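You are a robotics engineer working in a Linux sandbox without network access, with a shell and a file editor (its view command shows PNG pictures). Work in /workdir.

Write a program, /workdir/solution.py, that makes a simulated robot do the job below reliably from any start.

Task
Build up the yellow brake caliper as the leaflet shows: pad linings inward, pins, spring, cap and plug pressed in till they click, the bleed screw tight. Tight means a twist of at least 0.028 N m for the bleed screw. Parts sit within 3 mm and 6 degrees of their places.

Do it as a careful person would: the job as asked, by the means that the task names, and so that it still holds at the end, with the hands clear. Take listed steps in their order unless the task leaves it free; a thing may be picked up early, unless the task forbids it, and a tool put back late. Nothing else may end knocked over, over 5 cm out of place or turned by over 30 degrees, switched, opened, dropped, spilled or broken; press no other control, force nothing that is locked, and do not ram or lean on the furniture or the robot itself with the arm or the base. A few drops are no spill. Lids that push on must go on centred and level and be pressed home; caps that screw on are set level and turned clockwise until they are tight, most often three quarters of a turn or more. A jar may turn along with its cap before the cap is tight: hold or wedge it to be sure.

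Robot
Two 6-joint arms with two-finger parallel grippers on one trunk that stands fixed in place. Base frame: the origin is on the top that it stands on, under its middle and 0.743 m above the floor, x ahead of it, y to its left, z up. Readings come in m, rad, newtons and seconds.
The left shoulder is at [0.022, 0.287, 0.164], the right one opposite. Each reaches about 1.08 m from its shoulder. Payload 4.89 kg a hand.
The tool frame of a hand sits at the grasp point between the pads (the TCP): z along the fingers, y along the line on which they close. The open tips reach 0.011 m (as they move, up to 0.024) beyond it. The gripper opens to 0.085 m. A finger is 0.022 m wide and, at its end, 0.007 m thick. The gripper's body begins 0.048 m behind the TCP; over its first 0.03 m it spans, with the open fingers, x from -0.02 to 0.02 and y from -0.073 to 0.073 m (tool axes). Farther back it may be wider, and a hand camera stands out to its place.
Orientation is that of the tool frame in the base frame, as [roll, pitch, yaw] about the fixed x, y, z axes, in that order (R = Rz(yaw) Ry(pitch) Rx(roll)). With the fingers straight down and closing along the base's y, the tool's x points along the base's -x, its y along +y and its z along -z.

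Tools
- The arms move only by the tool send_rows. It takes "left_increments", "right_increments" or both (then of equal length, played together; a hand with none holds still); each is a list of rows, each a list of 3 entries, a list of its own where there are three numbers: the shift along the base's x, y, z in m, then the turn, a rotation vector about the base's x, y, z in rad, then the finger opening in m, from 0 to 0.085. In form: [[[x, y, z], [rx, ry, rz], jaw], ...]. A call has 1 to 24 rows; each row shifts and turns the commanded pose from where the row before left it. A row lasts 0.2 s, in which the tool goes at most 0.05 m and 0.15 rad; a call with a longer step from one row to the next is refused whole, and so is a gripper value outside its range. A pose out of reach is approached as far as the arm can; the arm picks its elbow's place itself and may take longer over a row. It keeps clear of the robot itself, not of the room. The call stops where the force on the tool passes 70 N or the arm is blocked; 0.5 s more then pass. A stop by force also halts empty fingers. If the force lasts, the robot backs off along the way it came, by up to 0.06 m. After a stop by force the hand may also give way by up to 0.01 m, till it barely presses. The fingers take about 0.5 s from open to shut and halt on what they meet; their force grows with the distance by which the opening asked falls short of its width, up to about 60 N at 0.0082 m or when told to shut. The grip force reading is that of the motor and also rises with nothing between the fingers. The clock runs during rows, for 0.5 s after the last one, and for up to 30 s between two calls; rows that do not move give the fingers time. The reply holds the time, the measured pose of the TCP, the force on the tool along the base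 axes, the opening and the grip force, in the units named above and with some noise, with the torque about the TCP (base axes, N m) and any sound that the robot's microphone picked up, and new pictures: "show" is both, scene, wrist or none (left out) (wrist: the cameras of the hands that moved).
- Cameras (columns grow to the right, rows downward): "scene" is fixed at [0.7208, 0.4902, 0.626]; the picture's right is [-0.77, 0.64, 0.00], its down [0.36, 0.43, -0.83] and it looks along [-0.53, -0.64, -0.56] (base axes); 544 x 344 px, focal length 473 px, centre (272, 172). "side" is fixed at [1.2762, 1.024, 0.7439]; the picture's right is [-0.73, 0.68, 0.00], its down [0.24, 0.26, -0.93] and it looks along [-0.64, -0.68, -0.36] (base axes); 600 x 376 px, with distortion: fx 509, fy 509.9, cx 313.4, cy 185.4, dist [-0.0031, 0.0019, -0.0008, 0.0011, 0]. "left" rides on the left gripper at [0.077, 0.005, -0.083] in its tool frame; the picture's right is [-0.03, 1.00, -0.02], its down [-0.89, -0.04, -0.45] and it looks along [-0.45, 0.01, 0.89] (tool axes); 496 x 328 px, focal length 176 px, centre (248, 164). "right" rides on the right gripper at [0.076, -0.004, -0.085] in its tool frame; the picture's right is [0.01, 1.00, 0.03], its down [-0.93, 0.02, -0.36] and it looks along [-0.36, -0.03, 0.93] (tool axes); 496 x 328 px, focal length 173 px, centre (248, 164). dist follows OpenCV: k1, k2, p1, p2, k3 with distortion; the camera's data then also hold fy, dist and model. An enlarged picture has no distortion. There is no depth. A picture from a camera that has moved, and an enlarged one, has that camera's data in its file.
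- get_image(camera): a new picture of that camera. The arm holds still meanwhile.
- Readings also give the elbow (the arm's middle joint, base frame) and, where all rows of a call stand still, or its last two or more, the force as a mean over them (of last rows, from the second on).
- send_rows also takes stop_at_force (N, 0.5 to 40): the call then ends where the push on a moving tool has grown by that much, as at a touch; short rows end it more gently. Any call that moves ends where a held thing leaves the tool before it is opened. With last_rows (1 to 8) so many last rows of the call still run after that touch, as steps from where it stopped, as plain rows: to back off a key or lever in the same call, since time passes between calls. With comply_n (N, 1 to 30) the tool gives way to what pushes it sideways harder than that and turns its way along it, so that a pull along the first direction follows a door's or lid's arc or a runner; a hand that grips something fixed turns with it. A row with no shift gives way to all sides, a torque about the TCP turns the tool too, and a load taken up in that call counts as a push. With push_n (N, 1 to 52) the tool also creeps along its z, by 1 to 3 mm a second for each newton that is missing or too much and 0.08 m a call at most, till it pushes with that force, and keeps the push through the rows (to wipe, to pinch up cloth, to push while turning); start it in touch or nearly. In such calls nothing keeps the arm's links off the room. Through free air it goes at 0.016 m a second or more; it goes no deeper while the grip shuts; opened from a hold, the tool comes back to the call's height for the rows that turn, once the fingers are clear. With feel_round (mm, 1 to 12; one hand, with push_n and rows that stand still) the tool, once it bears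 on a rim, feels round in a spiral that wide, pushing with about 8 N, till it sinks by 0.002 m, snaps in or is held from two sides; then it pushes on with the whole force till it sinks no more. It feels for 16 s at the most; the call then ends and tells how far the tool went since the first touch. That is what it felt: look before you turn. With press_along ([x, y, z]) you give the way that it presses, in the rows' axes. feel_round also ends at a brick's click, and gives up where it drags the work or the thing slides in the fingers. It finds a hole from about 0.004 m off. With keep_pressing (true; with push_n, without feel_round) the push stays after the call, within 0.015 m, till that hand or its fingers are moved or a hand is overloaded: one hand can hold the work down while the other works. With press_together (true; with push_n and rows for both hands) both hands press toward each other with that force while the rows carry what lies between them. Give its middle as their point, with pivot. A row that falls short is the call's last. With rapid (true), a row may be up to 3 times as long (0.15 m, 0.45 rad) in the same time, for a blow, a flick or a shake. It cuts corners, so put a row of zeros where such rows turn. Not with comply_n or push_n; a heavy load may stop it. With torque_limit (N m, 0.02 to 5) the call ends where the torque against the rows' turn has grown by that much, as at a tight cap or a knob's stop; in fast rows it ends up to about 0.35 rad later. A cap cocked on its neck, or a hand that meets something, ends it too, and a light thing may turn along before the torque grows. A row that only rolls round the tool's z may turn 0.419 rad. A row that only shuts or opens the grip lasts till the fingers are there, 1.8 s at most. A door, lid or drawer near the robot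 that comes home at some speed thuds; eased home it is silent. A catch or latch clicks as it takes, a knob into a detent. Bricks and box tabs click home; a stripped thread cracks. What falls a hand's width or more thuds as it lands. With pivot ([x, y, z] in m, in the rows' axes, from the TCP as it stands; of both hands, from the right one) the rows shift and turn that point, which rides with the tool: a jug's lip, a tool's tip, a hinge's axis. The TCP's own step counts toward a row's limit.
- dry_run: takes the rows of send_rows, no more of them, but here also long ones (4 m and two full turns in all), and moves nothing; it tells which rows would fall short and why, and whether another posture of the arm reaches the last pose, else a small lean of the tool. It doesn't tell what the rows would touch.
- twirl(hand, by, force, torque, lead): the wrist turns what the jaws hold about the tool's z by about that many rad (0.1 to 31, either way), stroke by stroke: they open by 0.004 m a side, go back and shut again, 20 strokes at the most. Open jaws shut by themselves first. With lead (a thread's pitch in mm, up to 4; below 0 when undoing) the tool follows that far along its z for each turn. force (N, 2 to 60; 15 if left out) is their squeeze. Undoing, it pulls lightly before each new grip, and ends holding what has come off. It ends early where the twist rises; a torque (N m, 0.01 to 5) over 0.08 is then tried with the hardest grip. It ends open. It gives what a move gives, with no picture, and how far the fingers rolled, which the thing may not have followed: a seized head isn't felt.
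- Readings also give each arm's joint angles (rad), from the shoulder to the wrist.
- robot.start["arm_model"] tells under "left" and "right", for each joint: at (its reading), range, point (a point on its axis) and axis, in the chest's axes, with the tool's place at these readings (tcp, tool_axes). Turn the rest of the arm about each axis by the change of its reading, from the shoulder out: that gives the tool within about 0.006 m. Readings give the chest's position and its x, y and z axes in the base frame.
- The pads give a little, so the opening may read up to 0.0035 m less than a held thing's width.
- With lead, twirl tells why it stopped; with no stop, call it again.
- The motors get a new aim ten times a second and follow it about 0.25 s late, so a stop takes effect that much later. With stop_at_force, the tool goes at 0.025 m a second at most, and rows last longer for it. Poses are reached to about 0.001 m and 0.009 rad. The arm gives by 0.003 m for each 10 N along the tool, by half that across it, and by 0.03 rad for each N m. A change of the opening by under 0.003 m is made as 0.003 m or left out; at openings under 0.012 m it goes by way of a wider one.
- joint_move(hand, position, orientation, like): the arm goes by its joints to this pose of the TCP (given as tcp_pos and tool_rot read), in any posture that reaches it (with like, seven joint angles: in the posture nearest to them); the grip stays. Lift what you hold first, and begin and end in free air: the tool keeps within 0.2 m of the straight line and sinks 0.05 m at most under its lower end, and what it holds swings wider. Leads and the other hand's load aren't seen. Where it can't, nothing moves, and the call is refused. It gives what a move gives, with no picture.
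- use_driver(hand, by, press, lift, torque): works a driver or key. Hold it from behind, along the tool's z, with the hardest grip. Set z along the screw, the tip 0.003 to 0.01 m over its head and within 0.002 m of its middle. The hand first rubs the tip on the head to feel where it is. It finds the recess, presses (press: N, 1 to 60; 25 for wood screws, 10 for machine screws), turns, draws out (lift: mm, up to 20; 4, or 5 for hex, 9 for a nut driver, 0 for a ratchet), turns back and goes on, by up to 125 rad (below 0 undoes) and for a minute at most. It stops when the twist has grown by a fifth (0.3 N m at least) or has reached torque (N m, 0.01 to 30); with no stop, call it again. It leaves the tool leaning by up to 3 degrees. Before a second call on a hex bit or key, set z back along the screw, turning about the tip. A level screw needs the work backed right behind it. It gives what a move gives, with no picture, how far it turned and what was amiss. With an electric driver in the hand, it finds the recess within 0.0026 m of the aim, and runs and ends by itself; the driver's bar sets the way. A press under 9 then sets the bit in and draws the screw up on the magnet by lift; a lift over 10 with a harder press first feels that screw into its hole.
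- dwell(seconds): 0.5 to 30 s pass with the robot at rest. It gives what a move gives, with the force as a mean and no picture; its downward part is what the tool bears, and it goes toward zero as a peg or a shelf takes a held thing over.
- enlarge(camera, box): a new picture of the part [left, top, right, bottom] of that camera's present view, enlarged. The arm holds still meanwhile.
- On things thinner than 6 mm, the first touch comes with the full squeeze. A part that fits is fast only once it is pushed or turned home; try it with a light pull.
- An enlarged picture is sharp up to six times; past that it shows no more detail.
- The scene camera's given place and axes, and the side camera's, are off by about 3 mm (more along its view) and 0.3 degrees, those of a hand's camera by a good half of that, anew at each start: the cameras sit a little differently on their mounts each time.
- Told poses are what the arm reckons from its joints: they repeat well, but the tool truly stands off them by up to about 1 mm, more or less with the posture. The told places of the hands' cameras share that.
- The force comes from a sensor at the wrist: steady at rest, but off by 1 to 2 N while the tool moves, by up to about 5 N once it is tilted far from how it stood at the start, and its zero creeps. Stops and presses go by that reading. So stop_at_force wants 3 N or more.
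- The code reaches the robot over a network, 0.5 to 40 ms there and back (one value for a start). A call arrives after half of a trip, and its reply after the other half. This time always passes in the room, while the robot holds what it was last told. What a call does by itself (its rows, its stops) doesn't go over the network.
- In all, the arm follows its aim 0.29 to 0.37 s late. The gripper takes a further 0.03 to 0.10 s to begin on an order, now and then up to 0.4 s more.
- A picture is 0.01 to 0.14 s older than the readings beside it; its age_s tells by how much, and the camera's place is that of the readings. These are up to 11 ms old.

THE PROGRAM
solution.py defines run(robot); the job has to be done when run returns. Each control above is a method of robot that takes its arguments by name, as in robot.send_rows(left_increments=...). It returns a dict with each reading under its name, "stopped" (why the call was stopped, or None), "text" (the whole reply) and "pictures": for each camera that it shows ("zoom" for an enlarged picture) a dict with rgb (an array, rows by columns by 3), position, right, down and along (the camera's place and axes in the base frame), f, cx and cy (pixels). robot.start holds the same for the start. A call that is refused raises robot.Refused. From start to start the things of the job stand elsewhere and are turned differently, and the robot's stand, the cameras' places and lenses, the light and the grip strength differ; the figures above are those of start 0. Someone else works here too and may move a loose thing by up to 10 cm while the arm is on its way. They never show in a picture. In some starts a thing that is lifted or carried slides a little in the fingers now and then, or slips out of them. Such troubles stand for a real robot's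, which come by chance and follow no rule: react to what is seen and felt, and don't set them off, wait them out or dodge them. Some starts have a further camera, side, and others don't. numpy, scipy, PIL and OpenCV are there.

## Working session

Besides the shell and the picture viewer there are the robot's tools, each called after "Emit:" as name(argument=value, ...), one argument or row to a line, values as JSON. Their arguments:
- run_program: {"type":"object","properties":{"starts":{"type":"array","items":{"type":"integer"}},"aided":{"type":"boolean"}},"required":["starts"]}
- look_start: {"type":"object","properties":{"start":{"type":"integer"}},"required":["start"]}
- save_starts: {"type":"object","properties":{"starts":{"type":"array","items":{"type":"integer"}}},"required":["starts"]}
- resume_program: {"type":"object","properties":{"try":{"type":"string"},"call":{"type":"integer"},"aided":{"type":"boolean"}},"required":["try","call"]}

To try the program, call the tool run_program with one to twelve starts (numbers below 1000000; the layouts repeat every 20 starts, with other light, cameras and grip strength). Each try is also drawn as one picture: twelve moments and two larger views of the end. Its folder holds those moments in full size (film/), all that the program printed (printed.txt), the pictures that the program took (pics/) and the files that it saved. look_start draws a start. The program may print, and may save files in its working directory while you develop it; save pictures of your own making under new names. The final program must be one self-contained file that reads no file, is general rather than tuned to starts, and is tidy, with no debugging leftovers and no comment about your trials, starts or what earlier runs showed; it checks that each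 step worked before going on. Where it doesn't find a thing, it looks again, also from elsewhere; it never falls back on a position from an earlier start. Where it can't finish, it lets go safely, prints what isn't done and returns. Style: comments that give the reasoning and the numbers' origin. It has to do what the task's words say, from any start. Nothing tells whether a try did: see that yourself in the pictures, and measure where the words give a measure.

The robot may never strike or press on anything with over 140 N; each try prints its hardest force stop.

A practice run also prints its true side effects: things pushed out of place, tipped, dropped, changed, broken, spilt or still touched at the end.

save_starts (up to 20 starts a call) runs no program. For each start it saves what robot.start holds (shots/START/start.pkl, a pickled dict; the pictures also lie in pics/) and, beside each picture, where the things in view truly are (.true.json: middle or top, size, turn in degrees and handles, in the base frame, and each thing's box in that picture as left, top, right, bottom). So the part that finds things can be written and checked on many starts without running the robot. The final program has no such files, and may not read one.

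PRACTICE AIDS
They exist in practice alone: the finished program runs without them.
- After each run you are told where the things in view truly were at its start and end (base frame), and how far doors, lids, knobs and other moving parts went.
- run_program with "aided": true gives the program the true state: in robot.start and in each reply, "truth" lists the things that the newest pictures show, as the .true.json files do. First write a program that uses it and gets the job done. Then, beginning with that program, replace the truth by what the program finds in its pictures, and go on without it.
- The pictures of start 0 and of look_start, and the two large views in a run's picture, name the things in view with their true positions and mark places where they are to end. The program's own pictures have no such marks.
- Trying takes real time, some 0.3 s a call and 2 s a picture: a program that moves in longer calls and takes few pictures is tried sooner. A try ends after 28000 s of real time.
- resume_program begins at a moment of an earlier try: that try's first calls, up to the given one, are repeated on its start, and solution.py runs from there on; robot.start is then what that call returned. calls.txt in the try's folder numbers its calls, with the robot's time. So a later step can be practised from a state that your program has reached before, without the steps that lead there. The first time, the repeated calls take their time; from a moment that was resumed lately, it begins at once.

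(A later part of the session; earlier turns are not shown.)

```bash
cd /workdir && cat src/l_job.py src/j_parts.py
```

```text
# ---------------------------------------------------------------------------------------------
# The job
# ---------------------------------------------------------------------------------------------

# Forces in N: a touch; more than a pin's sliding takes (4 to 8); more than any catch takes (49).
TOUCH, SNAG, FIRMEST = 7.0, 13.0, 55.0
PITCH, TWIST = 1.0 * MM, 0.085  # the screw's thread, and three times the N m that count as tight
ATTEMPTS = 12


class Job:
    def __init__(self, robot):
        # In the leaflet's order. The linings face the disc, the pins enter at the washers, and the
        # caliper's plate names its +x boss BLEED and the other one INLET.
        self.parts = [
            Part("back pad", PAD_KIND, at(0, 23.3, 103.3)),
            Part("front pad", PAD_KIND, at(0, -23.3, 103.3, 180)),
            Part("first pin", PIN_KIND, at(-PIN_X, WASHER_Y, PIN_Z, 90)),
            Part("second pin", PIN_KIND, at(PIN_X, WASHER_Y, PIN_Z, 90)),
            Part("spring", SPRING_KIND, at(0, 0, 91.8)),
            Part("bleed screw", SCREW_KIND, at(BOSS_X, BOSS_Y, 121.2)),
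            Part("inlet plug", PLUG_KIND, at(-BOSS_X, BOSS_Y, 114.5)),
            Part("dust cap", CAP_KIND, at(BOSS_X, BOSS_Y, 124.2))]
        self.rig = Rig(robot)
        self.bench = Bench(self.rig)
        self.survey = Survey(self.bench, self.parts)
        self.caliper = self.survey.caliper
        self.done = []

    def build(self):
        self.survey.look_around()
        for part in self.parts:
            self.install(part)
            self.done.append(part)

    def install(self, part):
        """Takes a part to its seat. Whatever goes wrong, it lets go, looks, and starts from there."""
        for _ in range(ATTEMPTS):
            try:
                if not part.pose:
                    self.survey.find(part)
                    if part.shape is CAP and not is_begun(part, part.pose, self.caliper):
                        self.survey.tell_ends(part)
                if self.attempt(part):
                    return
            except MISHAPS as trouble:
                print(f"{part.name}: {trouble}")
                if part.pose and not isinstance(trouble, OutOfReach):
                    part.lose(part.pose.p)
        raise Trouble(f"the {part.name} is not in after {ATTEMPTS} attempts")

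    def attempt(self, part):
        """One grip on a part, from taking it to letting go. Returns whether it is in."""
        begun, origin = is_begun(part, part.pose, self.caliper), part.pose
        plan = self.choose_plan(part, begun)
        try:
            self.survey.calibrate(plan.hand)
            self.take(part, plan, begun)
            if plan.rest:
                self.lift(plan.hand)
                self.put_away(part, plan, plan.rest)
                return False
            if begun:
                self.straighten(part, plan)
            if not (self.slide(part, plan) if begun else self.carry_in(part, plan)):
                raise Trouble("it snags on its way in")
            if part.shape is SCREW and not plan.grip.short:
                self.tighten(part, plan)
            elif part.kind.clicks:
                furthest = plan.grip.short + 2 * MM if plan.grip.short else -2.5 * MM
                self.press(part, plan.hand, self.holding(part, plan, furthest))
        except MISHAPS as trouble:
            part.failures.append(plan)
            part.barred += [plan] * isinstance(trouble, OutOfReach)
            self.put_away(part, plan, origin)
            raise
        self.let_go(part, plan)
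        return self.is_seated(part, plan)

    def choose_plan(self, part, begun):
        """Straight to the seat if that can be done; else the part is first laid down where it can."""
        def to_seat(part):
            return best_plan(part, plans_to_seat(part, self.caliper), self.bench, begun)

        plan, laid = to_seat(part), Part(part.name, part.kind, part.seat)
        if plan:
            return plan
        for laid.pose in [] if begun else resting_poses(part, self.survey.clearings()):
            plan = best_plan(part, plans_to_lay_down(part, laid.pose), self.bench, begun)
            if plan and to_seat(laid):
                return plan
        raise Trouble("neither hand has room to take it")

    def take(self, part, plan, begun):
        """Grips a part, after a last look at it from just above."""
        rig, hand, grip = self.rig, plan.hand, plan.grip
        self.bench.make_way(hand, plan.tools)
        rig.jaws[hand] = opening(grip)
        self.bench.travel(hand, hovering(tool_at(part.pose, grip)))
        if not begun:
            shots = rig.close_ups([hand], part.pose.out(part.shape.skin), 8 * MM)
            if not shots or not self.survey.confirm(part, shots):
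                raise Trouble("it is no longer where it was seen")
        tool = tool_at(part.pose, grip)
        if not rig.reaches(hand, [tool]):
            raise OutOfReach(f"the {hand} hand cannot get down to it this way")
        rig.settle(hand, tool @ Pose(-0.025 * Z), within=1.5 * MM)
        stopped = rig.move(hand, tool, stop_at_force=TOUCH)
        if not stopped:
            rig.settle(hand, tool, within=0.7 * MM)
            rig.grip(hand, max(0, grip.width - part.kind.squeeze))
        if stopped or not self.holds(part, plan):
            rig.grip(hand, opening(grip))
            rig.move(hand, hovering(tool))
            raise Trouble("the fingers met something on their way down" if stopped else "the fingers missed it")
        # The fingers centre it between them.
        held, meant = rig.tool(hand).inverse() @ part.pose, tool.inverse() @ part.pose
        part.pose, part.hand = held.shifted((meant.p - held.p) * Y), hand
        part.fast &= abs(self.to_go(part, plan)) < 3 * MM

    def holds(self, part, plan):
        width, gap = plan.grip.width * self.bench.size, self.rig.gap(plan.hand)
        least = self.rig.jaws[plan.hand] + 0.8 * MM if part.shape is CAP else width - 2.5 * MM
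        return least < gap < width + 2 * MM

    def holding(self, part, plan, back, up=0.0):
        """The tool's pose that has the held part so far before its seat, and so far over its way."""
        tool = on_way(part, plan.seat, self.caliper, back) @ part.pose.inverse()
        return Pose(tool.p + up * Z, tool.R)

    def lift(self, hand):
        """Draws a part straight up out of its holder."""
        stopped = self.rig.shift(hand, 0.035 * Z, pace=0.008)
        if stopped:
            raise Trouble(stopped)

    def carry_in(self, part, plan):
        """Lifts a part, carries it over, sees how it sits in the fingers, lines it up and slides it in."""
        rig, hand, kind = self.rig, plan.hand, part.kind
        self.lift(hand)
        self.bench.travel(hand, self.holding(part, plan, kind.stroke + STAND_OFF, 2 * OVER_SEAT))
        # If it misses, it may stick out further than it seemed to: each try sets out further back.
        for start in kind.stroke + STAND_OFF + MM * np.array([0, 4, 8]):
            rig.move(hand, self.holding(part, plan, start, OVER_SEAT), stop_at_force=TOUCH)
            skin = (rig.tool(hand) @ part.pose).out(part.shape.skin)
            self.see_in_hand(part, plan, self.survey.close_look(hand, np.vstack([skin, skin - OVER_SEAT * Z])))
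            rig.settle(hand, self.holding(part, plan, start, OVER_SEAT), part.pose.out(kind.nose), 2 * MM)
            if rig.move(hand, self.holding(part, plan, start), stop_at_force=TOUCH):
                continue
            rig.settle(hand, self.holding(part, plan, start), part.pose.out(kind.nose))
            if self.slide(part, plan):
                return True
            rig.move(hand, *self.along_way(part, plan, start), pace=0.008)
        return False

    def to_go(self, part, plan):
        """How far the held part is before its seat."""
        return short_of_seat(part, self.rig.tool(plan.hand) @ part.pose, self.caliper)[0]

    def along_way(self, part, plan, back):
        """Tool poses that take the held part on along its way, or back, to so far before its seat."""
        now = self.to_go(part, plan)
        poses = [self.holding(part, plan, step) for step in np.linspace(now, back, 2 + int(abs(now - back) / (5 * MM)))]
        return [pose.shifted(self.rig.tool(plan.hand).p - poses[0].p) for pose in poses[1:]]

    def straighten(self, part, plan):
        """Lines up a part that has tilted in its hole."""
        if self.to_go(part, plan) > 30 * MM:
            self.rig.settle(plan.hand, self.holding(part, plan, self.to_go(part, plan)))

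    def see_in_hand(self, part, plan, shots):
        """Measures a held part. Between flat pads it can only slide, and turn about their normal."""
        if not self.holds(part, plan):
            raise Trouble("it slipped out of the fingers")
        shape, pose, others = part.shape, part.pose, self.bench.others()
        if shape is CAP:
            across = pose.R[1]
            flattening = 1 - (self.rig.gap(plan.hand) + 0.5 * MM) / (plan.grip.width * pose.s)
            shape = Shape([(CAP.corners - flattening * np.outer(CAP.corners @ across, across)) / MM])
        doubts = np.array([3 * MM, 0.3 * MM, 3 * MM, 0.005, 0.05, 0.005, 0])
        best, pads = Body(shape, pose, plan.hand), Pose((finger_reach(plan.grip.width) - 7 * MM) * Z)
        if fit(best, shots, doubts, NEAR, others, hinge=pads) < SURE:
            slid = [Body(shape, pads @ at(x, 0, z, 0, tip * Y) @ pads.inverse() @ pose, plan.hand)
                    for x in (-5, 0, 5) for z in (0, 5) for tip in (-20, -8, 0, 8, 20)]
            rival = max(slid, key=lambda body: fit(body, shots, doubts, NEAR, others, hinge=pads))
            best = rival if rival.match > best.match + 0.05 else best
        if best.match < 0.3:
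            raise Trouble("it does not show in the fingers as it should")
        part.pose = best.pose

    def slide(self, part, plan):
        """Slides a held part in till it bears on its seat, or as far as the grip allows. Where it
        snags, it feels round for the opening. Returns whether it got there."""
        rig, hand, kind, short = self.rig, plan.hand, part.kind, plan.grip.short
        way = self.caliper.pose.R @ kind.way
        rig.tare(hand)
        clicks, snags = rig.clicks, 0
        while snags < 4:
            before = self.to_go(part, plan)
            stopped = rig.move(hand, *self.along_way(part, plan, short or min(before, 0) - 2 * MM),
                               stop_at_force=SNAG if part.shape is PIN else TOUCH)
            part.fast |= rig.clicks > clicks
            if not self.holds(part, plan):
                raise Trouble("it slipped out of the fingers")
            if part.fast or self.to_go(part, plan) < max(short + 2 * MM, kind.bears):
                return bool(part.shape is not PIN or part.fast or (stopped and not short) or self.is_threaded(hand))
            if before - self.to_go(part, plan) < 1.5 * MM:
                if self.fingers_meet(plan.hand, way) and is_begun(part, rig.tool(hand) @ part.pose, self.caliper):
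                    return True
                snags += 1
                if 1 < snags < 4:
                    rig.stay(hand, 4, push_n=SNAG, feel_round=4, press_along=way.tolist())
                    rig.ease(hand)
                    if short_of_seat(part, rig.tool(hand) @ part.pose, self.caliper)[1] > 7 * MM:
                        break
        return False

    def is_threaded(self, hand):
        """Whether a held pin is in its lug and has not ridden over it: then it resists a step aside."""
        rig = self.rig
        rig.ease(hand)
        tool, before = rig.tool(hand), rig.force(hand)
        aside = tool.R[:, 1] * np.sign(tool.R[:, 1] @ tool.p)  # away from the mast
        rig.shift(hand, 5 * MM * aside)
        resists = (before - rig.force(hand)) @ aside > 4
        rig.shift(hand, -5 * MM * aside)
        return resists

    def fingers_meet(self, hand, way):
        """Whether it is the fingers that bear on the caliper, as they do when a part has slid in them."""
        tips = gripper_shape(round(self.rig.gap(hand), 3)).patch.skin
        return CALIPER.clearance(self.caliper.pose.into(self.rig.tool(hand).out(tips) + 2 * MM * way)) < 0.3 * MM

    def press(self, part, hand, furthest):
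        """Presses harder and harder till the part clicks, or the tool has got as far as it may. The
        arm bends aside under load, so it gives way sideways to keep the push straight. Returns whether
        it came to the firmest push."""
        rig, way, clicks = self.rig, self.caliper.pose.R @ part.kind.way, self.rig.clicks
        for step in range(40):
            load, to_go = rig.load(hand), (furthest.p - rig.tool(hand).p) @ way
            if part.fast or -load @ way > FIRMEST or to_go < 0:
                break
            if step == 0 and to_go > 10 * MM:
                rig.shift(hand, (to_go - 2 * MM) * way, stop_at_force=35)
            else:
                rig.shift(hand, 2.5 * MM * way + GIVE / 3 * (load - (load @ way) * way))
            part.fast |= rig.clicks > clicks
        firm = -rig.load(hand) @ way > FIRMEST
        rig.ease(hand)
        return firm

    def thumb_home(self, part, plan):
        """Presses a part home from behind with the shut fingers, which cannot slide on it. Returns
        whether it came to the firmest push."""
        rig, hand, way = self.rig, plan.hand, self.caliper.pose.R @ part.kind.way
        seat = self.caliper.pose @ plan.seat
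        tool, corners = tool_at(seat, plan.grip), gripper_shape(0).corners
        tips = tool.out(corners[corners[:, 2] > finger_reach(0) - 12 * MM])
        seated = tool.shifted(way * ((seat.out(part.shape.corners) @ way).min() - (tips @ way).max()))
        behind = seated.shifted(-way * (short_of_seat(part, part.pose, self.caliper)[0] + 4 * MM))
        room = self.bench.room(hand, but=part)
        if min(room.around(Posture(hand, pose), 0, ROOM_AT_WORK) for pose in (behind, hovering(behind))) < 0:
            return False
        rig.jaws[hand], firm = 0, False
        rig.move(hand, hovering(behind))
        if not rig.move(hand, behind, stop_at_force=TOUCH):
            rig.settle(hand, behind, within=MM)
            rig.tare(hand)
            firm = self.press(part, hand, seated.shifted(3 * MM * way))
            rig.shift(hand, -4 * MM * way)
        rig.move(hand, hovering(rig.tool(hand)), pace=0.015)
        rig.grip(hand, opening(plan.grip))
        return firm

    def tighten(self, screw, plan):
        """Runs the screw in stroke by stroke, and tightens it till the wrist reads the twist."""
        rig, hand, shut = self.rig, plan.hand, self.rig.jaws[plan.hand]
        rig.ease(hand)
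        start = rig.tool(hand)
        back = self.to_go(screw, plan)
        axis = (start @ screw.pose).out(-0.02 * Z) - start.p
        # It seats after 6 to 8 turns; the last of them is made slowly, as the arm stops late.
        for _ in range(round(10 * math.tau / STROKE)):
            pace = 0.14 if back > 1.2 * MM else 0.07
< truncated lines 285-336 >
...r back in (0, 4, 8)])
        if best.match < 0.3:
            raise Trouble("it does not show where it was let go")
        part.pose = best.pose
        return norm(self.caliper.pose.into(part.pose.out(part.shape.middle)) - part.seat.out(part.shape.middle))

    def is_seated(self, part, plan):
        """Whether a part is in its place and fast; one that the grip failed to push home is pressed
        again. One that sits right and does not yield to the firmest push has clicked unheard."""
        off, short = self.measure(part, plan.hand), plan.grip.short
        if part.kind.clicks and not part.fast and (short and short + 8 * MM) <= off < part.kind.bears + 7 * MM:
            firm = self.thumb_home(part, plan)
            off = self.measure(part, plan.hand)
            part.fast |= firm and off < MM
        return off < 2.5 * MM and part.pose.lean < 5 * DEG and (part.fast or part.shape is PAD)

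    def stand_clear(self):
        """Takes both hands up and away, the one that was at work first."""
        for hand in sorted(HANDS, key=lambda hand: hand != self.bench.busy):
            with contextlib.suppress(Trouble):
                self.bench.fold(hand)


def run(robot):
    job = Job(robot)
    try:
        job.build()
    except MISHAPS as trouble:
        print(f"Stopped: {trouble}. Not fitted:", ", ".join(part.name for part in job.parts[len(job.done):]))
    job.stand_clear()
# ---------------------------------------------------------------------------------------------
# The parts: how each is held, and how it goes in
# ---------------------------------------------------------------------------------------------

# tips: the fingertips' pose in the part's frame. width: the opening read when it is held there.
# cost: how much room the grip is worth less than the best one. short: how far from its seat the
# part is when the fingers are in the way and have to take it anew.
Grip = collections.namedtuple("Grip", "tips width cost short")

# nose: the point that enters first. way: where it goes, in the caliper's frame. stroke: from the
# nose entering to the seat. spins: the turns about z that leave the part as it is. squeeze: how far
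# the jaws are told to shut beyond its width. bears: how far before its seat it may come to a stop
# by right, to be pressed or screwed on from there. clicks: whether it has a catch.
Kind = collections.namedtuple("Kind", "shape colour grips nose way stroke spins squeeze bears clicks")


def at(x, y, z, yaw=0, tip=ZERO):
    """A pose from mm and degrees: first tipped by a rotation vector, then turned by yaw."""
    return Pose(MM * np.array([x, y, z]), turn(yaw * DEG * Z) @ turn(np.multiply(tip, DEG)))


# The ways that a part can lie on a level top, the steadiest two first.
RESTS = {
    PAD: [at(0, 0, PAD_HEIGHT), at(0, 36, PLATE_HALF, 0, -90 * X), at(0, -36, -LINING_Y, 0, 90 * X)],
    PIN: [at(-35, 0, 4.7, 0, 1.6 * Y)],
    SPRING: [at(0, 0, 0), at(0, 0, 10.55, 0, 90 * X), at(0, 0, SPRING_HEIGHT, 0, 180 * X)],
    SCREW: [at(0, -15, 5.3, 0, 90 * X)],
    PLUG: [at(0, -11, 6.1, 0, 102 * X), at(0, 0, 0, 0, 180 * X), at(0, 0, PLUG_LENGTH)],
    CAP: [at(0, 0, CAP_LENGTH), at(0, -7, 6.4, 0, 90 * X), at(0, 0, 0, 0, 180 * X)]}

LEANS = (0, -12, 12, -22, 22)


def grips_at(x, z, lowest, width, yaws, leans=LEANS, cost=0.0, short=0.0):
    """Grips with the fingers' middle line through a point (mm) and their lowest corner at a level.
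    They may lean about the line on which they close, which takes the wrist round what is near."""
    grips = []
    for yaw, lean in itertools.product(yaws, leans):
        sin, cos = abs(math.sin(lean * DEG)), math.cos(lean * DEG)
        depth = (z - lowest - CORNER_X * sin - CORNER_RADIUS * (1 - cos)) / cos
        line = Pose(MM * np.array([x, 0, z]), pointing_down(yaw * DEG) @ turn(lean * DEG * Y))
        grips.append(Grip(line @ Pose(depth * MM * Z), width * MM, cost + abs(lean) / 100, short * MM))
    return grips


def pin_grips():
    """By the head, best with the camera over the point. Where the hand cannot get that far back
    from the caliper, by the shank between the cradle's posts, to be fed in hand over hand. Off a
    flat top, the fingertips get just past its middle."""
    grips, depths = [], [(lean, -8) for lean in LEANS] + [(0, -2.3)]
    for yaw, (lean, lowest) in itertools.product((0, 180), depths):
        ahead = 11.5 + abs(lean) / 7  # from the fingers' middle to where they meet the washer
        cost = 0.6 * (yaw != 0) + 0.4 * (lowest != -8)
        grips += grips_at(-ahead, 0, lowest, 9.1, [yaw], [lean], cost)
        for x, width in ((-6, 9.1), (-2, 9.1), (2, 9.1), (17, 5), (25, 5), (34, 5), (39, 5), (43, 5), (47, 5)):
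            grips += grips_at(x, 0, lowest, width, [yaw], [lean], cost + 0.6 + x / 50, short=x + ahead + 1.5)
    return grips


def fallen_grips(shape, lowest, width, short, leans=(25, 35, 45, 90)):
    """For a part that lies on its side: the fingers lean far off its axis, so that leaning the hand
    over stands it up. Their corners reach along it to a level (mm), and to 1.3 mm over what it lies on."""
    grips, corners = [], box((-CORNER_X, CORNER_X), [0], [-CORNER_RADIUS])
    for rest, yaw, lean in itertools.product(RESTS[shape], (90, 270), leans):
        side, ways = round(rest.R[2, 1]), np.array([X, rest.R[2], Z])
        if side:
            axes = turn(-side * lean * DEG * X) @ pointing_down(yaw * DEG)
            levels = (0, CORNER_RADIUS + 1.3 - rest.p[2] / MM, CORNER_RADIUS + lowest)
            tips = np.linalg.solve(ways, levels - (corners @ axes.T @ ways.T).min(0))
            grips.append(Grip(Pose(tips * MM, axes), width * MM, 1.1 + abs(lean - 45) / 200, short * MM))
    return grips


FULL_GRIP = 10 * MM
STROKE = 120 * DEG  # the wrist turns the screw by two flats at a time
ALL_ROUND, FLATS = range(0, 360, 30), range(0, 360, 60)
# By the back plate's top, in the middle, where the fingers pass between the caliper's lugs.
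PAD_KIND = Kind(PAD, DRAB, grips_at(0, -8, -16, 4.7, (0, 180)) + fallen_grips(PAD, -43, 71.7, 33),
                -PAD_HEIGHT * MM * Z, -Z, 70.5 * MM, [0], FULL_GRIP, 2 * MM, False)
PIN_KIND = Kind(PIN, DRAB, pin_grips(), PIN_LENGTH * MM * X, Y, PIN_LENGTH * MM, [0], FULL_GRIP, 55 * MM, True)
# By the walls of its hat, or else by its edges, so that the fingers stay clear of the pads.
SPRING_KIND = Kind(SPRING, STEEL, grips_at(0, 20, 12.5, 17.3, (90, 270)) +
                   grips_at(0, 20, 14, 21.1, (0, 180), cost=0.3) + fallen_grips(SPRING, 12.5, 17.3, 3),
                   ZERO, -Z, 10 * MM, [0, 180], FULL_GRIP, 5 * MM, True)
# By two flats of its hexagon, and upright, as the wrist has to turn it.
SCREW_KIND = Kind(SCREW, BRASS, grips_at(0, -14, -17.3, 10.5, FLATS, [0]) + fallen_grips(SCREW, -23, 11.5, 6),
                  -SCREW_LENGTH * MM * Z, -Z, 10.1 * MM, FLATS, 5 * MM, 7.5 * MM, False)
# By its knob. Upside down, it is taken by its stem and laid on its side first; so is the cap.
PLUG_KIND = Kind(PLUG, RED, grips_at(0, -5, -9.5, 12.4, ALL_ROUND) +
                 fallen_grips(PLUG, -11, 12.4, 2, (25, 35, 90)) + fallen_grips(PLUG, -31.5, 8.4, 40, [141]),
                 -PLUG_LENGTH * MM * Z, -Z, 9 * MM, ALL_ROUND, FULL_GRIP, 5 * MM, True)
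# The cap is hollow rubber: a full grip flattens it to 7 mm.
CAP_KIND = Kind(CAP, BLACK, grips_at(0, -5, -9, 12.8, ALL_ROUND) +
                fallen_grips(CAP, -13.5, 12.8, 3) + fallen_grips(CAP, -20, 12.8, 40, [135]),
                -CAP_LENGTH * MM * Z, -Z, 11 * MM, ALL_ROUND, 6 * MM, 6 * MM, True)

# Where the parts are laid out: the holder, the places in it, and how far from them they may sit.
HOLES = ((24, 42.7), (71.75, 42.7))
HOMES = {
    PAD: (RACK, [at(x, slot * RACK_SLOT_Y + side * 4.77, RACK_FLOOR + PAD_HEIGHT, 90 - 90 * side)
                 for slot in (-1, 1) for side in (-1, 1) for x in range(-28, 29, 7)], 0.002),
    PIN: (BLOCK, [at(x, side * CRADLE_Y, CRADLE_Z, 90 * side) for x in CRADLE_XS for side in (-1, 1)], 0.01),
    SCREW: (BLOCK, [at(x, y, 38.6, yaw) for x, y in HOLES for yaw in (0, 20, 40)], 0.005),
    PLUG: (BLOCK, [at(x, y, 32.1) for x, y in HOLES], 0.005),
    CAP: (BLOCK, [], 0)}

# seat: the part's place in the caliper's frame, turned the way that suits the hand. rest: instead of
# that, the pose in which it is to be laid down. tools: the tool's poses that need room.
Plan = collections.namedtuple("Plan", "hand grip seat rest tools")


class Part(Body):
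    """A body that has a seat on the caliper. Its pose is None while it has yet to be found."""

    def __init__(self, name, kind, seat):
        super().__init__(kind.shape, None)
        self.name, self.kind, self.seat = name, kind, seat
        self.fast = False   # whether it has clicked, or been screwed tight
        self.traces = []    # the places where it was last known to be, the latest first
        self.failures = []  # the plans that came to nothing
        self.barred = []    # those of them that were out of reach, as it lies now

    def lose(self, place):
        self.pose, self.hand, self.traces, self.barred = None, None, [place] + self.traces, []

    def trust(self, body):
        """How much a match counts: less where the part has turned out not to be."""
        return 0.85 ** sum(norm(body.pose.p - place) < 0.02 for place in self.traces[1:] if body.pose)


def tool_at(pose, grip):
    """The tool's pose when it holds a part that is at this pose."""
    tips = pose @ grip.tips
    return Pose(tips.p - finger_reach(grip.width) * tips.R[:, 2], tips.R)


def opening(grip):
    """The jaws' opening on the way to a grip and away from it: 5 mm to spare on each side."""
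    return grip.width + 10 * MM


def hovering(tool):
    """The pose from which the camera takes its last look at a part, with the fingers clear of it."""
    return tool @ Pose(-0.05 * Z)


# A part sets out with its nose so far before the hole. Before that it is measured so far higher up,
# where it is clear of the caliper even if it has slid in the fingers.
STAND_OFF, OVER_SEAT = 3 * MM, 16 * MM


# Turns in the caliper's frame that swing a pin's head up or aside, the smallest first.
SLANTS = sorted(box(range(-12, 1), [0], range(-20, 21)), key=norm)


def on_way(part, seat, caliper, back):
    """A part's pose so far before its seat. Where the mast stands close before the caliper, a pin
    enters aslant, by as little as takes its head past; its lug, 13 mm deep, has play for that."""
    pose = caliper.pose @ seat.shifted(-back * part.kind.way)
    if part.shape is not PIN:
        return pose
    hinge = Pose(pose.out(min(back + 6.5 * MM, PIN_LENGTH) * X), caliper.pose.R)
    slanted = (hinge @ at(0, 0, 0, 0, slant) @ hinge.inverse() @ pose for slant in SLANTS)
    return next((pin for pin in slanted if MAST_STEM.clearance(pin.out(PIN.patch.skin)) > 1.5 * MM), pose)


def short_of_seat(part, pose, caliper):
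    """How far a part's nose is from where it belongs: back along its way, and to the side."""
    off = caliper.pose.into(pose.out(part.kind.nose)) - part.seat.out(part.kind.nose)
    back = -off @ part.kind.way
    return back, norm(off + back * part.kind.way)


def is_begun(part, pose, caliper):
    """Whether a part at this pose sits in its hole, if not all the way."""
    back, aside = short_of_seat(part, pose, caliper)
    return back < part.kind.stroke - MM and aside < 6 * MM


def plans_to_seat(part, caliper):
    """All ways to take a part to its seat. One that already sits in its hole only has to be pushed on."""
    kind, begun, back = part.kind, is_begun(part, part.pose, caliper), short_of_seat(part, part.pose, caliper)[0]
    grips = [grip for grip in kind.grips if grip.short <= (max(0, back - 10 * MM) if begun else kind.stroke)]
    before = functools.cache(lambda seat, by: on_way(part, seat, caliper, by))
    for grip, seat in itertools.product(grips, spun(part.seat, kind.spins)):
        if begun and norm(turn_between(part.pose.R, caliper.pose.R @ seat.R)) > 0.6:
            continue
        tools = [tool_at(part.pose, grip), tool_at(before(seat, grip.short), grip)]
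        tools += [hovering(tool) for tool in tools]
        if not begun:
            tools += [tool_at(before(seat, kind.stroke + STAND_OFF), grip).shifted(up * Z) for up in (0, OVER_SEAT)]
        if part.shape is SCREW and not grip.short:
            tools += [tools[1] @ upright(ZERO, share * STROKE) for share in (0.25, 0.5, 0.75, 1, 1.25)]
        yield from (Plan(hand, grip, seat, None, tools) for hand in HANDS)


def resting_poses(part, places):
    """The poses in which a part can be laid down at some places, on its feet or on its side."""
    return [upright(place, yaw * DEG, part.pose.s) @ rest for place in places for rest in RESTS[part.shape][:2]
            for yaw in range(0, 360, 45) if rest.lean < 120 * DEG]


def plans_to_lay_down(part, pose):
    """All ways to take a part to such a pose."""
    for grip in part.kind.grips:
        tools = [tool_at(part.pose, grip), tool_at(pose, grip)]
        if all(tool.lean > 110 * DEG for tool in tools):
            yield from (Plan(hand, grip, None, pose, tools + [hovering(tool) for tool in tools]) for hand in HANDS)


def best_plan(part, plans, bench, begun):
    """Of some plans, the one that leaves the most room for the least cost; None if none has room."""
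    rooms, known, ranked = {hand: bench.room(hand, but=part, alone=True) for hand in HANDS}, {}, []

    def rating(hand, tool, grip):
        key = (hand, *tool.p.round(3), *tool.R.round(2).flat, grip.width)
        if key not in known:
            posture = Posture(hand, tool)
            known[key] = rooms[hand].around(posture, opening(grip), ROOM_AT_WORK), posture.roll, posture.bend
        return known[key]

    for plan in plans:
        hand, grip = plan.hand, plan.grip
        if any(barred.hand == hand and barred.grip is grip for barred in part.barred):
            continue
        if any(rating(hand, tool, grip)[0] <= 0 for tool in plan.tools):
            continue
        spare, rolls, bends = zip(*(rating(hand, tool, grip) for tool in plan.tools))
        if not begun:
            spare += (rooms[hand].for_jaws(plan.tools[0], opening(grip), grip.width),)
        cost = grip.cost + 0.1 * (hand != bench.busy) + 0.02 * (np.ptp(rolls) + np.abs(rolls).max())
        cost += 3 * max(0, max(bends) - 2.6)  # a sharply bent elbow brings the forearm up against the robot
        cost += sum(0.08 * (failed.hand == hand) + 0.05 * (failed.grip is grip) for failed in part.failures)
        ranked.append((min(spare), cost, plan))
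    parking, best_worth, best = functools.cache(bench.parking), -math.inf, None
    for room, cost, plan in sorted(ranked, key=lambda entry: entry[1] - entry[0]):
        if room > 0 and room - cost > best_worth:
            room = min(room, parking(plan.hand)(plan.tools)[0])
            if room > 0 and room - cost > best_worth:
                best_worth, best = room - cost, plan
    return best
```

```bash
cd /workdir && cat src/g_rig.py src/i_bench.py; cat dev/lib.py; cat dev/ed.py
```

```text
# ---------------------------------------------------------------------------------------------
# The robot's controls
# ---------------------------------------------------------------------------------------------

WIDE_OPEN, MOST_ROWS = 0.085, 24
ROW_SHIFT, ROW_TURN = 0.04, 0.14  # a little under what one row may take
GIVE = 0.3 * MM                   # how far the arm gives along the tool for each newton


class Rig:
    """The robot, with its latest readings and the number of clicks that it has heard."""

    def __init__(self, robot):
        self.robot, self.readings, self.clicks = robot, robot.start, 0
        self.pictures = robot.start["pictures"]
        self.cameras = {name: Camera(name, picture) for name, picture in self.pictures.items()}
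        self.first_shots = [Shot(self.cameras[name], picture, robot.start)
                            for name, picture in self.pictures.items()]
        self.mounts = {shot.camera.name: self.tool(shot.camera.name).inverse() @ shot.told
                       for shot in self.first_shots if shot.camera.name in HANDS}
        self.jaws = {hand: min(self.gap(hand), WIDE_OPEN) for hand in HANDS}
        self.tares = {hand: ZERO for hand in HANDS}

    def ask(self, control, **arguments):
        """The reply of a control."""
        try:
            return getattr(self.robot, control)(**arguments)
        except self.robot.Refused as refusal:
            raise Trouble(f"the robot refused: {refusal}") from refusal

    def call(self, control, **arguments):
        """Runs a control that moves; returns why it was stopped, or None."""
        self.readings = self.ask(control, **arguments)
        self.clicks += self.heard("snap") or self.heard("click")
        return self.readings["stopped"]

    def heard(self, sound):
        return sound in str(self.readings.get("heard"))

    def tool(self, hand):
        return tool_pose(self.readings, hand)

    def gap(self, hand):
        return self.readings[f"{hand}_finger_gap"]

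    def force(self, hand):
        return np.array(self.readings.get(f"{hand}_mean force", self.readings[f"{hand}_contact_force"]))

    def tare(self, hand):
        self.stay(hand, 2)
        self.tares[hand] = self.force(hand)

    def load(self, hand):
        """The force that has come onto the tool since it was last tared."""
        return self.force(hand) - self.tares[hand]

    def twist(self, hand):
        """The torque that resists a clockwise roll. One reading is off by up to 0.03 N m, hence five."""
        torques = []
        for _ in range(5):
            self.call("dwell", seconds=0.5)
            torques.append(self.readings[f"{hand}_torque"])
        return -np.mean(torques, 0) @ self.tool(hand).R[:, 2]

    def shot(self, name):
        return Shot(self.cameras[name], self.ask("get_image", camera=name)["pictures"][name], self.readings)

    def close_ups(self, names, points, margin, covers=()):
        """Enlarged pictures of the points and so much around them, from those of the cameras that
        have a good part of them in view."""
        shots = []
        for name in names:
            camera = self.cameras[name]
            view = Shot(camera, self.pictures[name], self.readings)
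            if name in HANDS:
                view.told = self.tool(name) @ self.mounts[name]
            if view.shows(points, covers).mean() < 0.2:
                continue
            pixels = view.project(points).clip(0, camera.size)
            span = np.ptp(pixels, axis=0) + 2 * margin * view.scale(points.mean(0))
            half = camera.size / 2 * np.clip((span / camera.size).max(), 1 / 6, 0.98)
            middle = np.clip((pixels.min(0) + pixels.max(0)) / 2, half, camera.size - half)
            reply = self.ask("enlarge", camera=name, box=[*(middle - half).tolist(), *(middle + half).tolist()])
            shots.append(Shot(camera, reply["pictures"]["zoom"], self.readings))
        return shots

    def rows(self, hand, poses, pace=ROW_SHIFT, spin_pace=ROW_TURN):
        rows, last = [], self.tool(hand)
        for pose in poses:
            shift, spin = pose.p - last.p, turn_between(last.R, pose.R)
            count = max(1, math.ceil(norm(shift) / pace), math.ceil(norm(spin) / spin_pace))
            rows += [[(shift / count).tolist(), (spin / count).tolist(), float(self.jaws[hand])]] * count
            last = pose
        return rows

    def reaches(self, hand, poses):
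        """Whether the arm can pass through the poses without meeting a joint's stop or the robot."""
        some = poses[::-math.ceil(len(poses) / MOST_ROWS)][::-1]
        reply = self.ask("dry_run", **{f"{hand}_increments": self.rows(hand, some, math.inf, math.inf)})
        return not any("fall short" in key for key in reply)

    def move(self, hand, *poses, pace=ROW_SHIFT, spin_pace=ROW_TURN, **limits):
        """Goes through the poses in straight lines; returns why it was stopped, or None."""
        rows = self.rows(hand, poses, pace, spin_pace)
        for at in range(0, len(rows), MOST_ROWS):
            stopped = self.call("send_rows", **{f"{hand}_increments": rows[at:at + MOST_ROWS]}, **limits)
            if stopped:
                return stopped
        return None

    def shift(self, hand, by, **options):
        return self.move(hand, self.tool(hand).shifted(by), **options)

    def roll(self, hand, angle, spin_pace, lead=0.0, **limits):
        """Rolls the tool about its z, and advances it by lead for each turn."""
        goal = self.tool(hand) @ upright(lead * angle / math.tau * Z, angle)
        return self.move(hand, goal, spin_pace=spin_pace, **limits)

    def ease(self, hand):
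        """Takes the load off the tool, a little less each time than the arm is said to give."""
        for _ in range(6):
            load, along = self.load(hand), self.tool(hand).R[:, 2]
            if norm(load) < 5:
                break
            self.shift(hand, GIVE * (0.7 * load + 0.3 * (load @ along) * along))

    def stay(self, hand, rows, **options):
        return self.move(hand, *[self.tool(hand)] * rows, **options)

    def grip(self, hand, jaw):
        self.jaws[hand] = jaw
        self.stay(hand, 1)

    def settle(self, hand, pose, point=ZERO, within=0.5 * MM):
        """Brings the tool, and above all that point of its frame, exactly to a pose nearby. The
        joints stick and slip by about 1 mm, so each round makes up only a part of the miss."""
        for share in (1, 0.7, 0.6, 0.6, 0.5, 0.5, 0.5):
            now = self.tool(hand)
            miss, spin = pose.out(point) - now.out(point), turn_between(now.R, pose.R)
            if norm(miss) < within and norm(spin) < 0.008:
                break
            axes = turn(share * spin) @ now.R
            stopped = self.move(hand, Pose(now.out(point) + share * miss - axes @ point, axes), pace=0.015)
            if stopped:
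                raise Trouble(stopped)


class Bench:
    """What stands where, and the arms' moves among it."""

    def __init__(self, rig):
        self.rig = rig
        self.things = []
        self.height, self.size = 0.0, 1.0  # of the bench top, and of the job's things
        self.busy = None                   # the hand that was last at work

    def others(self, *but):
        """The things whose places are known and that no hand holds."""
        return [thing for thing in self.things if thing.pose and not thing.hand and thing not in but]

    def balls(self, hand, tool, first_limb=0):
        posture = Posture(hand, tool)
        return np.vstack([*posture.arm[first_limb:], posture.carried(hand_balls(WIDE_OPEN))])

    def room(self, hand, but=None, alone=False):
        """The room for an arm. With alone, only the shoulder of the other one counts. The leaflet's
        ends are seen from afar, to some 25 mm, so it counts as that much longer."""
        other, things = (OTHER[hand], self.rig.tool(OTHER[hand])), self.others(but)
        things += [Body(LEAFLET, thing.pose @ Pose(x * X)) for thing in things if thing.shape is LEAFLET
                   for x in (-0.025, 0.025)]
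        return Room(things, self.height, Posture(*other).arm[0] if alone else self.balls(*other))

    def route(self, hand, goal):
        """The poses that take a hand, with what it holds, through free air to a goal, or None."""
        loads = [thing.pose.out(thing.shape.skin[::12]) for thing in self.things if thing.hand == hand]
        load = np.insert(np.vstack([np.zeros((0, 3))] + loads), 3, 4 * MM, axis=1)
        return self.room(hand).way(hand, self.rig.tool(hand), goal, self.rig.jaws[hand], load, self.rig.reaches)

    def travel(self, hand, goal, route=None):
        """Takes a hand to a goal. If there is no way, it folds this arm up first, then the other."""
        route = route or self.route(hand, goal)
        for folding in (hand, OTHER[hand]):
            if not route:
                self.fold(folding)
                route = self.route(hand, goal)
        if not route:
            raise OutOfReach(f"the {hand} arm has no free way to {goal.p.round(3)}")
        stopped = self.rig.move(hand, *route)
        if stopped:
            raise Trouble(stopped)

    def swings(self, hand):
        """The swings that an arm can get to: the foot of its upper arm sweeps round some 70 mm over
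        the bench and cannot pass a taller thing."""
        room, now = self.room(hand, alone=True), Posture(hand, self.rig.tool(hand)).swing

        def gap(swing):
            return room.gaps(Posture(hand, parked(hand, swing)).arm[1]).min()

        least = min(2 * MM, gap(now) - MM)
        return [now] + [swing for step in (-0.1, 0.1) for swing in itertools.takewhile(
            lambda swing: abs(swing) < 2 and gap(swing) > least, itertools.count(now + step, step))]

    def parking(self, hand):
        """Returns a function that tells, for poses of this hand, how much room the other arm can
        leave them (1 is plenty) and where it best waits for that, swinging as little as may be."""
        idle, own = OTHER[hand], self.swings(hand)
        room, swings = self.room(idle, alone=True), self.swings(idle)
        stands = [(pose, self.balls(idle, pose, 1), room.around(Posture(idle, pose), WIDE_OPEN) / 3 - abs(swing - swings[0]) / 10)
                  for swing in swings for pose in [parked(idle, swing)]]

        def best_for(poses):
            needed = np.vstack([self.balls(hand, pose) for pose in poses])
            rated = [(min(1, gaps_between(balls, needed).min() / (3 * ROOM_WANTED)), worth, pose)
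                     for pose, balls, worth in stands]
            left, _, pose = max(rated, key=lambda entry: entry[0] + entry[1])
            gets_there = all(min(own) - 0.1 < Posture(hand, pose).swing < max(own) + 0.1 for pose in poses)
            return (min(1, 3 * left) if gets_there else -1), pose

        return best_for

    def fold(self, hand):
        """Takes a hand up and to its own side, as far as there is a way."""
        tool = self.rig.tool(hand)
        swing = bearings(hand, tool)[0]
        for pose in (parked(hand, min(swing, 0.3)), parked(hand, min(swing, 0.7)), parked(hand, swing), tool.shifted(0.15 * Z)):
            route = self.route(hand, pose)
            if route:
                self.rig.move(hand, *route)
                return

    def make_way(self, hand, poses):
        """Takes the other arm out of the way of these poses, after this one if it bars the way."""
        idle, pose = OTHER[hand], self.parking(hand)(poses)[1]
        if norm(self.rig.tool(idle).p - pose.p) > 0.01:
            route = self.route(idle, pose)
            if not route:
                self.fold(hand)
            self.travel(idle, pose, route)
        self.busy = hand

    def viewpoints(self, hand, place, aside=0.0):
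        """Poses with room to spare from which the hand's camera looks down on a place of the bench,
        past the fingers, in the order of their roll."""
        room, found = self.room(hand, alone=True), []
        for yaw in np.arange(8) * 45 * DEG:
            axes = pointing_down(yaw)
            poses = [Pose(place * (1, 1, 0) + (self.height + height) * Z + axes @ (-0.035, aside, 0), axes)
                     for height in (0.19, 0.26, 0.34)]
            found += [pose for pose in poses if room.around(Posture(hand, pose), WIDE_OPEN) > 0.6][:1]
        return sorted(found, key=lambda pose: Posture(hand, pose).roll)

    def look_at(self, place, span):
        """A close-up of a place of the bench from a hand over it, if one can get there."""
        def effort(choice):
            hand, pose = choice
            _, reach, height, roll = bearings(hand, pose)
            # Close to its shoulder an arm stands in its own view.
            return ((hand != self.busy) + 10 * height + 20 * max(0, 0.33 - reach) +
                    0.3 * abs(roll - Posture(hand, self.rig.tool(hand)).roll))

        parking = functools.cache(self.parking)
        choices = sorted(((hand, pose) for hand in HANDS for pose in self.viewpoints(hand, place)), key=effort)
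        for hand, pose in itertools.islice(((hand, pose) for hand, pose in choices if parking(hand)([pose])[0] > 0.5), 4):
            with contextlib.suppress(OutOfReach):
                self.make_way(hand, [pose, pose.shifted(-0.1 * Z)])
                self.travel(hand, pose)
                break
        square = place + box((-span, 0, span), (-span, 0, span), (0.02,))
        return self.rig.close_ups([self.busy or HANDS[0]], square, 0)


from ut import *
import os
src=''.join(open(f'/workdir/src/{f}').read() for f in sorted(os.listdir('/workdir/src')) if f.endswith('.py'))
exec(compile(src,'/tmp/all.py','exec')); open('/tmp/all.py','w').write(src)
A=np.array
def around(s):
    L=pickle.load(open(f'/workdir/data/around{s}.pkl','rb'))
    st=pickle.load(open(f'/workdir/shots/{s}/start.pkl','rb'))
    for c,p in st['pictures'].items(): L.append({**p,'cam':c,'tag':'start','read':st})
    cams={p['cam']:Camera(p['cam'],p) for p in L if p['tag']=='full'}
    S=[]
    for p in L:
        c=p['cam']; r=p['read']
        sh=Shot(cams[c],p,r)
        sh.tag=p['tag']; sh.read=r; S.append(sh)
    T={}
    for p in L:
        for t in p.get('truth') or []: T[(t['name'],tuple(t['centre']))]=t
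    for f in glob.glob(f'/workdir/shots/{s}/pics/*.true.json'):
        for t in json.load(open(f))['things']: T[(t['name'],tuple(t['centre']))]=t
    return S,list(T.values())
def crop(sh,pt,half,out=400,bodies=(),txt=''):
    c=sh.project(A(pt,float)); r=half*sh.f/sh.pose.into(pt)[2]; k=out/2/r
    M=A([[k,0,out/2-k*c[0]],[0,k,out/2-k*c[1]]])
    im=cv2.warpAffine(sh.rgb,M,(out,out),flags=cv2.INTER_CUBIC).clip(0,255).astype(np.uint8)
    for b in bodies:
        for u,v in outline(b,sh,bodies,3/k)[1]*k+M[:,2]:
            if 0<=u<out-1 and 0<=v<out-1: im[int(round(v)),int(round(u))]=(0,255,0)
    cv2.putText(im,txt,(2,out-6),0,0.45,(255,0,255),1)
    return im
def best(S,pt,n=3,b=30):
    pt=A(pt,float); o=sorted([s for s in S if s.inside(s.project(pt),b)],key=lambda s:-s.f/norm(s.pose.p-pt)); R={}
    for s in o: R.setdefault(s.camera.name,s)
    return list(R.values())[:n]
class Log:
    def __init__(s,d):
        if not d.startswith('/'): d=sorted(glob.glob(f'/workdir/runs/*{d}'))[-1]
        s.d=d; s.S,s.F=pickle.load(open(d+'/log.pkl','rb')); s.cams={}
    def pic(s,n):
        p=dict(s.S[n]); p['rgb']=cv2.imread(s.d+'/'+p['rgb']) if isinstance(p['rgb'],str) else cv2.imdecode(p['rgb'],1); return p
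    def shot(s,n,pose=None):
        p=s.pic(n); sh=Shot(Camera(p['cam'],p),p,p['read']); sh.n=n
        if pose is None:
            near=[(abs(m-n),m,c) for f in s.F for m,c in zip(f['shots'],f['cams']) if s.S[m]['cam']==p['cam']]
            if near:
                _,m,c=min(near[::-1],key=lambda x:x[0]); q=s.S[m]
                sh.told=sh.told@(Pose(q['position'],np.column_stack([q['right'],q['down'],q['along']])).inverse()@Pose(*c))
        else: sh.told=Pose(*pose)
        return sh
    def fit(s,k):
        f=s.F[k]; G=globals()
        return Body(G[f['shape']],Pose(*f['pose']),f['hand']),[s.shot(n,c) for n,c in zip(f['shots'],f['cams'])],[Body(G[n],Pose(*p),h) for n,p,h in f['others'] if n]
    def view(s,k,out=400,half=None,ov=True):
        b,shots,o=s.fit(k); R=[]
        for sh in shots:
            pt=b.pose_in(sh).out(b.shape.middle); h=half or b.shape.radius*1.3+0.006
            im=crop(sh,pt,h,out,(),f'#{k} {sh.camera.name}{sh.n} m{s.F[k]["match"]:.2f}')
            c=sh.project(pt); kk=out/2/(h*sh.f/sh.pose.into(pt)[2])
            for u,v in (outline(b,sh,o,5/kk)[1]-c)*kk+out/2:
                if ov and 1<=u<out-1 and 1<=v<out-1: im[int(round(v)),int(round(u))]=(0,255,0)
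            R.append(im)
        return R
class FakeRig:
    def __init__(s,read): s.readings=read; s.jaws={h:0.02 for h in HANDS}
    def tool(s,h): return tool_pose(s.readings,h)
def bench_at(L,k):
    """Bench as it stood at fit k"""
    b,shots,o=L.fit(k); B=Bench(FakeRig(L.S[L.F[k]['shots'][0]]['read'])); B.things=o
    cal=[t for t in o+[b] if t.shape is CALIPER][0]; B.height,B.size=cal.pose.p[2],cal.pose.s
    return B,cal,b
def sub(p,a,b,n=1):
    p='/workdir/'+(p if '/' in p else 'src/'+p); s=open(p).read(); assert s.count(a)>=1,(p,a[:60]); open(p,'w').write(s.replace(a,b) if n==0 else s.replace(a,b,n))
def between(p,a,b,new):
    p='/workdir/'+(p if '/' in p else 'src/'+p); s=open(p).read(); i=s.index(a); j=s.index(b,i) if b else len(s); open(p,'w').write(s[:i]+new+s[j:])
```

```bash
cd /workdir && sed -n 280,340p src/l_job.py; cat dev/debug.py
```

```text
        back = self.to_go(screw, plan)
        axis = (start @ screw.pose).out(-0.02 * Z) - start.p
        # It seats after 6 to 8 turns; the last of them is made slowly, as the arm stops late.
        for _ in range(round(10 * math.tau / STROKE)):
            pace = 0.14 if back > 1.2 * MM else 0.07
            if rig.roll(hand, STROKE, pace, PITCH, pivot=axis.tolist(), torque_limit=TWIST):
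                break
            back -= PITCH * STROKE / math.tau
            rig.grip(hand, opening(plan.grip))
            rig.roll(hand, -STROKE, 0.418)
            pose = on_way(screw, plan.seat, self.caliper, max(back, 0))
            screw.pose, axis = tool_at(pose, plan.grip).inverse() @ pose, ZERO
            rig.settle(hand, tool_at(pose, plan.grip), within=MM)
            rig.grip(hand, shut)
            if not self.holds(screw, plan):
                raise Trouble("the fingers lost its hexagon")
        else:
            raise Trouble("its thread has not taken")
        for _ in range(12):
            before = rig.tool(hand)
            if rig.roll(hand, 0.2, 0.02, torque_limit=TWIST) and norm(turn_between(before.R, rig.tool(hand).R)) < 0.03:
                break
        # A stop lets the twist fall off again, so it is built up by tiny steps and read at rest.
        for _ in range(10):
            rig.roll(hand, 0.005, 0.005)
            screw.fast = rig.twist(hand) > TWIST
            if screw.fast:
                break

    def let_go(self, part, plan):
        rig, hand = self.rig, plan.hand
        rig.ease(hand)
        part.pose, part.hand = rig.tool(hand) @ part.pose, None
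        rig.grip(hand, opening(plan.grip))
        rig.move(hand, hovering(rig.tool(hand)), pace=0.015)

    def put_away(self, part, plan, pose):
        """Frees the hand: a part that it holds stays in its hole, or is set down at a pose; with no
        way there, on what is below."""
        rig, hand = self.rig, plan.hand
        if not part.hand:
            return
        if self.holds(part, plan) and not is_begun(part, rig.tool(hand) @ part.pose, self.caliper):
            tool = pose @ part.pose.inverse()
            with contextlib.suppress(Trouble):
                self.bench.travel(hand, Pose(tool.p + 0.035 * Z, tool.R))
                rig.settle(hand, Pose(tool.p + 0.02 * Z, tool.R))
            rig.tare(hand)
            rig.shift(hand, (tool.p - rig.tool(hand).p - 2 * MM) * Z, stop_at_force=TOUCH)
        self.let_go(part, plan)
        part.lose(part.pose.out(part.shape.middle))

    def measure(self, part, hand):
        """Measures where a part has ended up in the caliper; returns how far from its seat."""
        shots = self.survey.close_look(hand, part.pose.out(part.shape.skin))
        way = self.caliper.pose.R @ part.kind.way
        best = self.survey.in_hole(part, shots, [part.pose.shifted(-back * MM * way) for back in (0, 4, 8)])
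        if best.match < 0.3:
            raise Trouble("it does not show where it was let go")
        part.pose = best.pose
        return norm(self.caliper.pose.into(part.pose.out(part.shape.middle)) - part.seat.out(part.shape.middle))
# ---- development only: records pictures, calls and fits ----
import pickle, time, traceback
_LOG=open('trace.txt','w'); _SHOTS=[]; _FITS=[]; _T0=time.time(); _RIG=[]
def say(*a):
    print('%6.1f'%(_RIG[0].readings['clock'] if _RIG else 0),*a,file=_LOG,flush=True)
def _pp(p): return f"{(p.p*1000).round(1).tolist()} {(Rotation.from_matrix(p.R).as_euler('xyz')/DEG).round(1).tolist()} s{p.s:.3f}"
_NAMES={id(v):k for k,v in list(globals().items()) if isinstance(v,Shape)}
_si=Shot.__init__
def _shot_init(self,camera,picture,readings):
    _si(self,camera,picture,readings)
    if _RIG and any(picture is p for p in _RIG[0].pictures.values()): return
    self.n=len(_SHOTS); q=dict(picture); q['rgb']=f'shot{self.n}.png'; cv2.imwrite(q['rgb'],np.asarray(picture['rgb'],np.uint8))
    _SHOTS.append(dict(q,cam=camera.name,read={k:v for k,v in readings.items() if k not in('pictures','text','truth','arm_model')}))
Shot.__init__=_shot_init
_ri=Rig.__init__
def _rig_init(self,robot):
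    _ri(self,robot); _RIG.append(self)
Rig.__init__=_rig_init
_fit=fit
def fit(body,shots,doubts,reaches,others=(),calibrate=False,hinge=None):
    before=body.pose; m=_fit(body,shots,doubts,reaches,others,calibrate,hinge)
    name=_NAMES.get(id(body.shape),'?'); caller=traceback.extract_stack(limit=2)[0].name
    _FITS.append(dict(shape=name,pose=(body.pose.p,body.pose.R,body.pose.s),before=(before.p,before.R,before.s),hand=body.hand,shots=[s.n for s in shots],cams=[(s.pose.p,s.pose.R) for s in shots],match=m,caller=caller,
        others=[(_NAMES.get(id(o.shape)),(o.pose.p,o.pose.R,o.pose.s),o.hand) for o in others if o is not body]))
    say(f' fit#{len(_FITS)-1} {caller} {name} {_pp(body.pose)} d{((body.pose.p-before.p)*1000).round(1).tolist()} m{m:.2f} n{body.points}',[s.camera.name[:2]+str(s.n) for s in shots])
    return m
_call=Rig.call; _N=[0,None]
def _rig_call(self,control,**a):
    r=_call(self,control,**a); l=self.readings; _N[0]+=1
    h=a.get('hand') or next((k.split('_')[0] for k in a if k.endswith('increments')),_N[-1] or 'left'); _N[1:]=[h]
    st=[f.name for f in traceback.extract_stack(limit=7)[:-1] if f.name not in('move','shift','stay')][-2:]
    say(*st,h[0],len(a.get(h+'_increments',[])),{k:v for k,v in a.items() if not k.endswith('increments') and k!='hand'} or '',(np.array(l[h+'_tcp_pos'])*1000).round(1).tolist(),'F',self.force(h).round(1).tolist(),'gap',round(self.gap(h)*1000,1),l[h+'_gripper_force'],*(['T',l[h+'_torque'][2],'j',l[h+'_joint angles'][-1]] if 'tighten' in st else []),
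        {k:v for k,v in l.items() if not k.startswith(('left_','right_','chest','stopped in')) and v and 'joints allow' not in k and k not in('clock','text','pictures','truth','arm_model','stops so far')} or '')
    return r
Rig.call=_rig_call
_way=Room.way
def _room_way(self,hand,start,goal,jaw,load,reaches):
    r=_way(self,hand,start,goal,jaw,load,reaches); say(' way',hand,bearings(hand,start).round(2),bearings(hand,goal).round(2),r and 'room %s top %.2f n %d'%(self.along(hand,r,jaw,load).min(0).round(2),max(p.p[2] for p in r),len(r))); return r
Room.way=_room_way
class _Spy:
    def __init__(s,r): s._r=r
    def __getattr__(s,k): return getattr(s._r,k)
    def dry_run(s,**a):
        r=s._r.dry_run(**a); b=[v for k,v in r.items() if 'fall short' in k]
        if b: say(' DRY',b[0][:400])
        return r
_cp=Job.choose_plan
def _choose_plan(self,part,begun):
    p=_cp(self,part,begun); say('PLAN',part.name,p.hand,'begun'*bool(begun),'REST'*bool(p.rest),'lean %.0f cost %.2f short %.3f'%(part.pose.lean/DEG,p.grip.cost,p.grip.short),[bearings(p.hand,t).round(2).tolist() for t in p.tools[:2]]); return p
Job.choose_plan=_choose_plan
_me=Job.measure
def _measure(self,part,hand):
    r=_me(self,part,hand); say('MEASURE',part.name,'fast'*bool(part.fast),((self.caliper.pose.into(part.pose.p)-part.seat.p)/MM).round(1),round(part.pose.lean/DEG,1)); return r
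Job.measure=_measure
_print=print
def print(*a,**k):
    _print(*a,**k)
    if not k: say('PRINT',*a)
_run=run
def run(robot):
    try: _run(_Spy(robot))
    except Exception: 
        say(traceback.format_exc()); print(traceback.format_exc()[-600:])
    pickle.dump((_SHOTS,_FITS),open('log.pkl','wb'))
    import resource; print('real %.0f s, cpu %.0f, %d pictures, %d MB'%(time.time()-_T0,time.process_time(),len(_SHOTS),resource.getrusage(0).ru_maxrss/1024))
```

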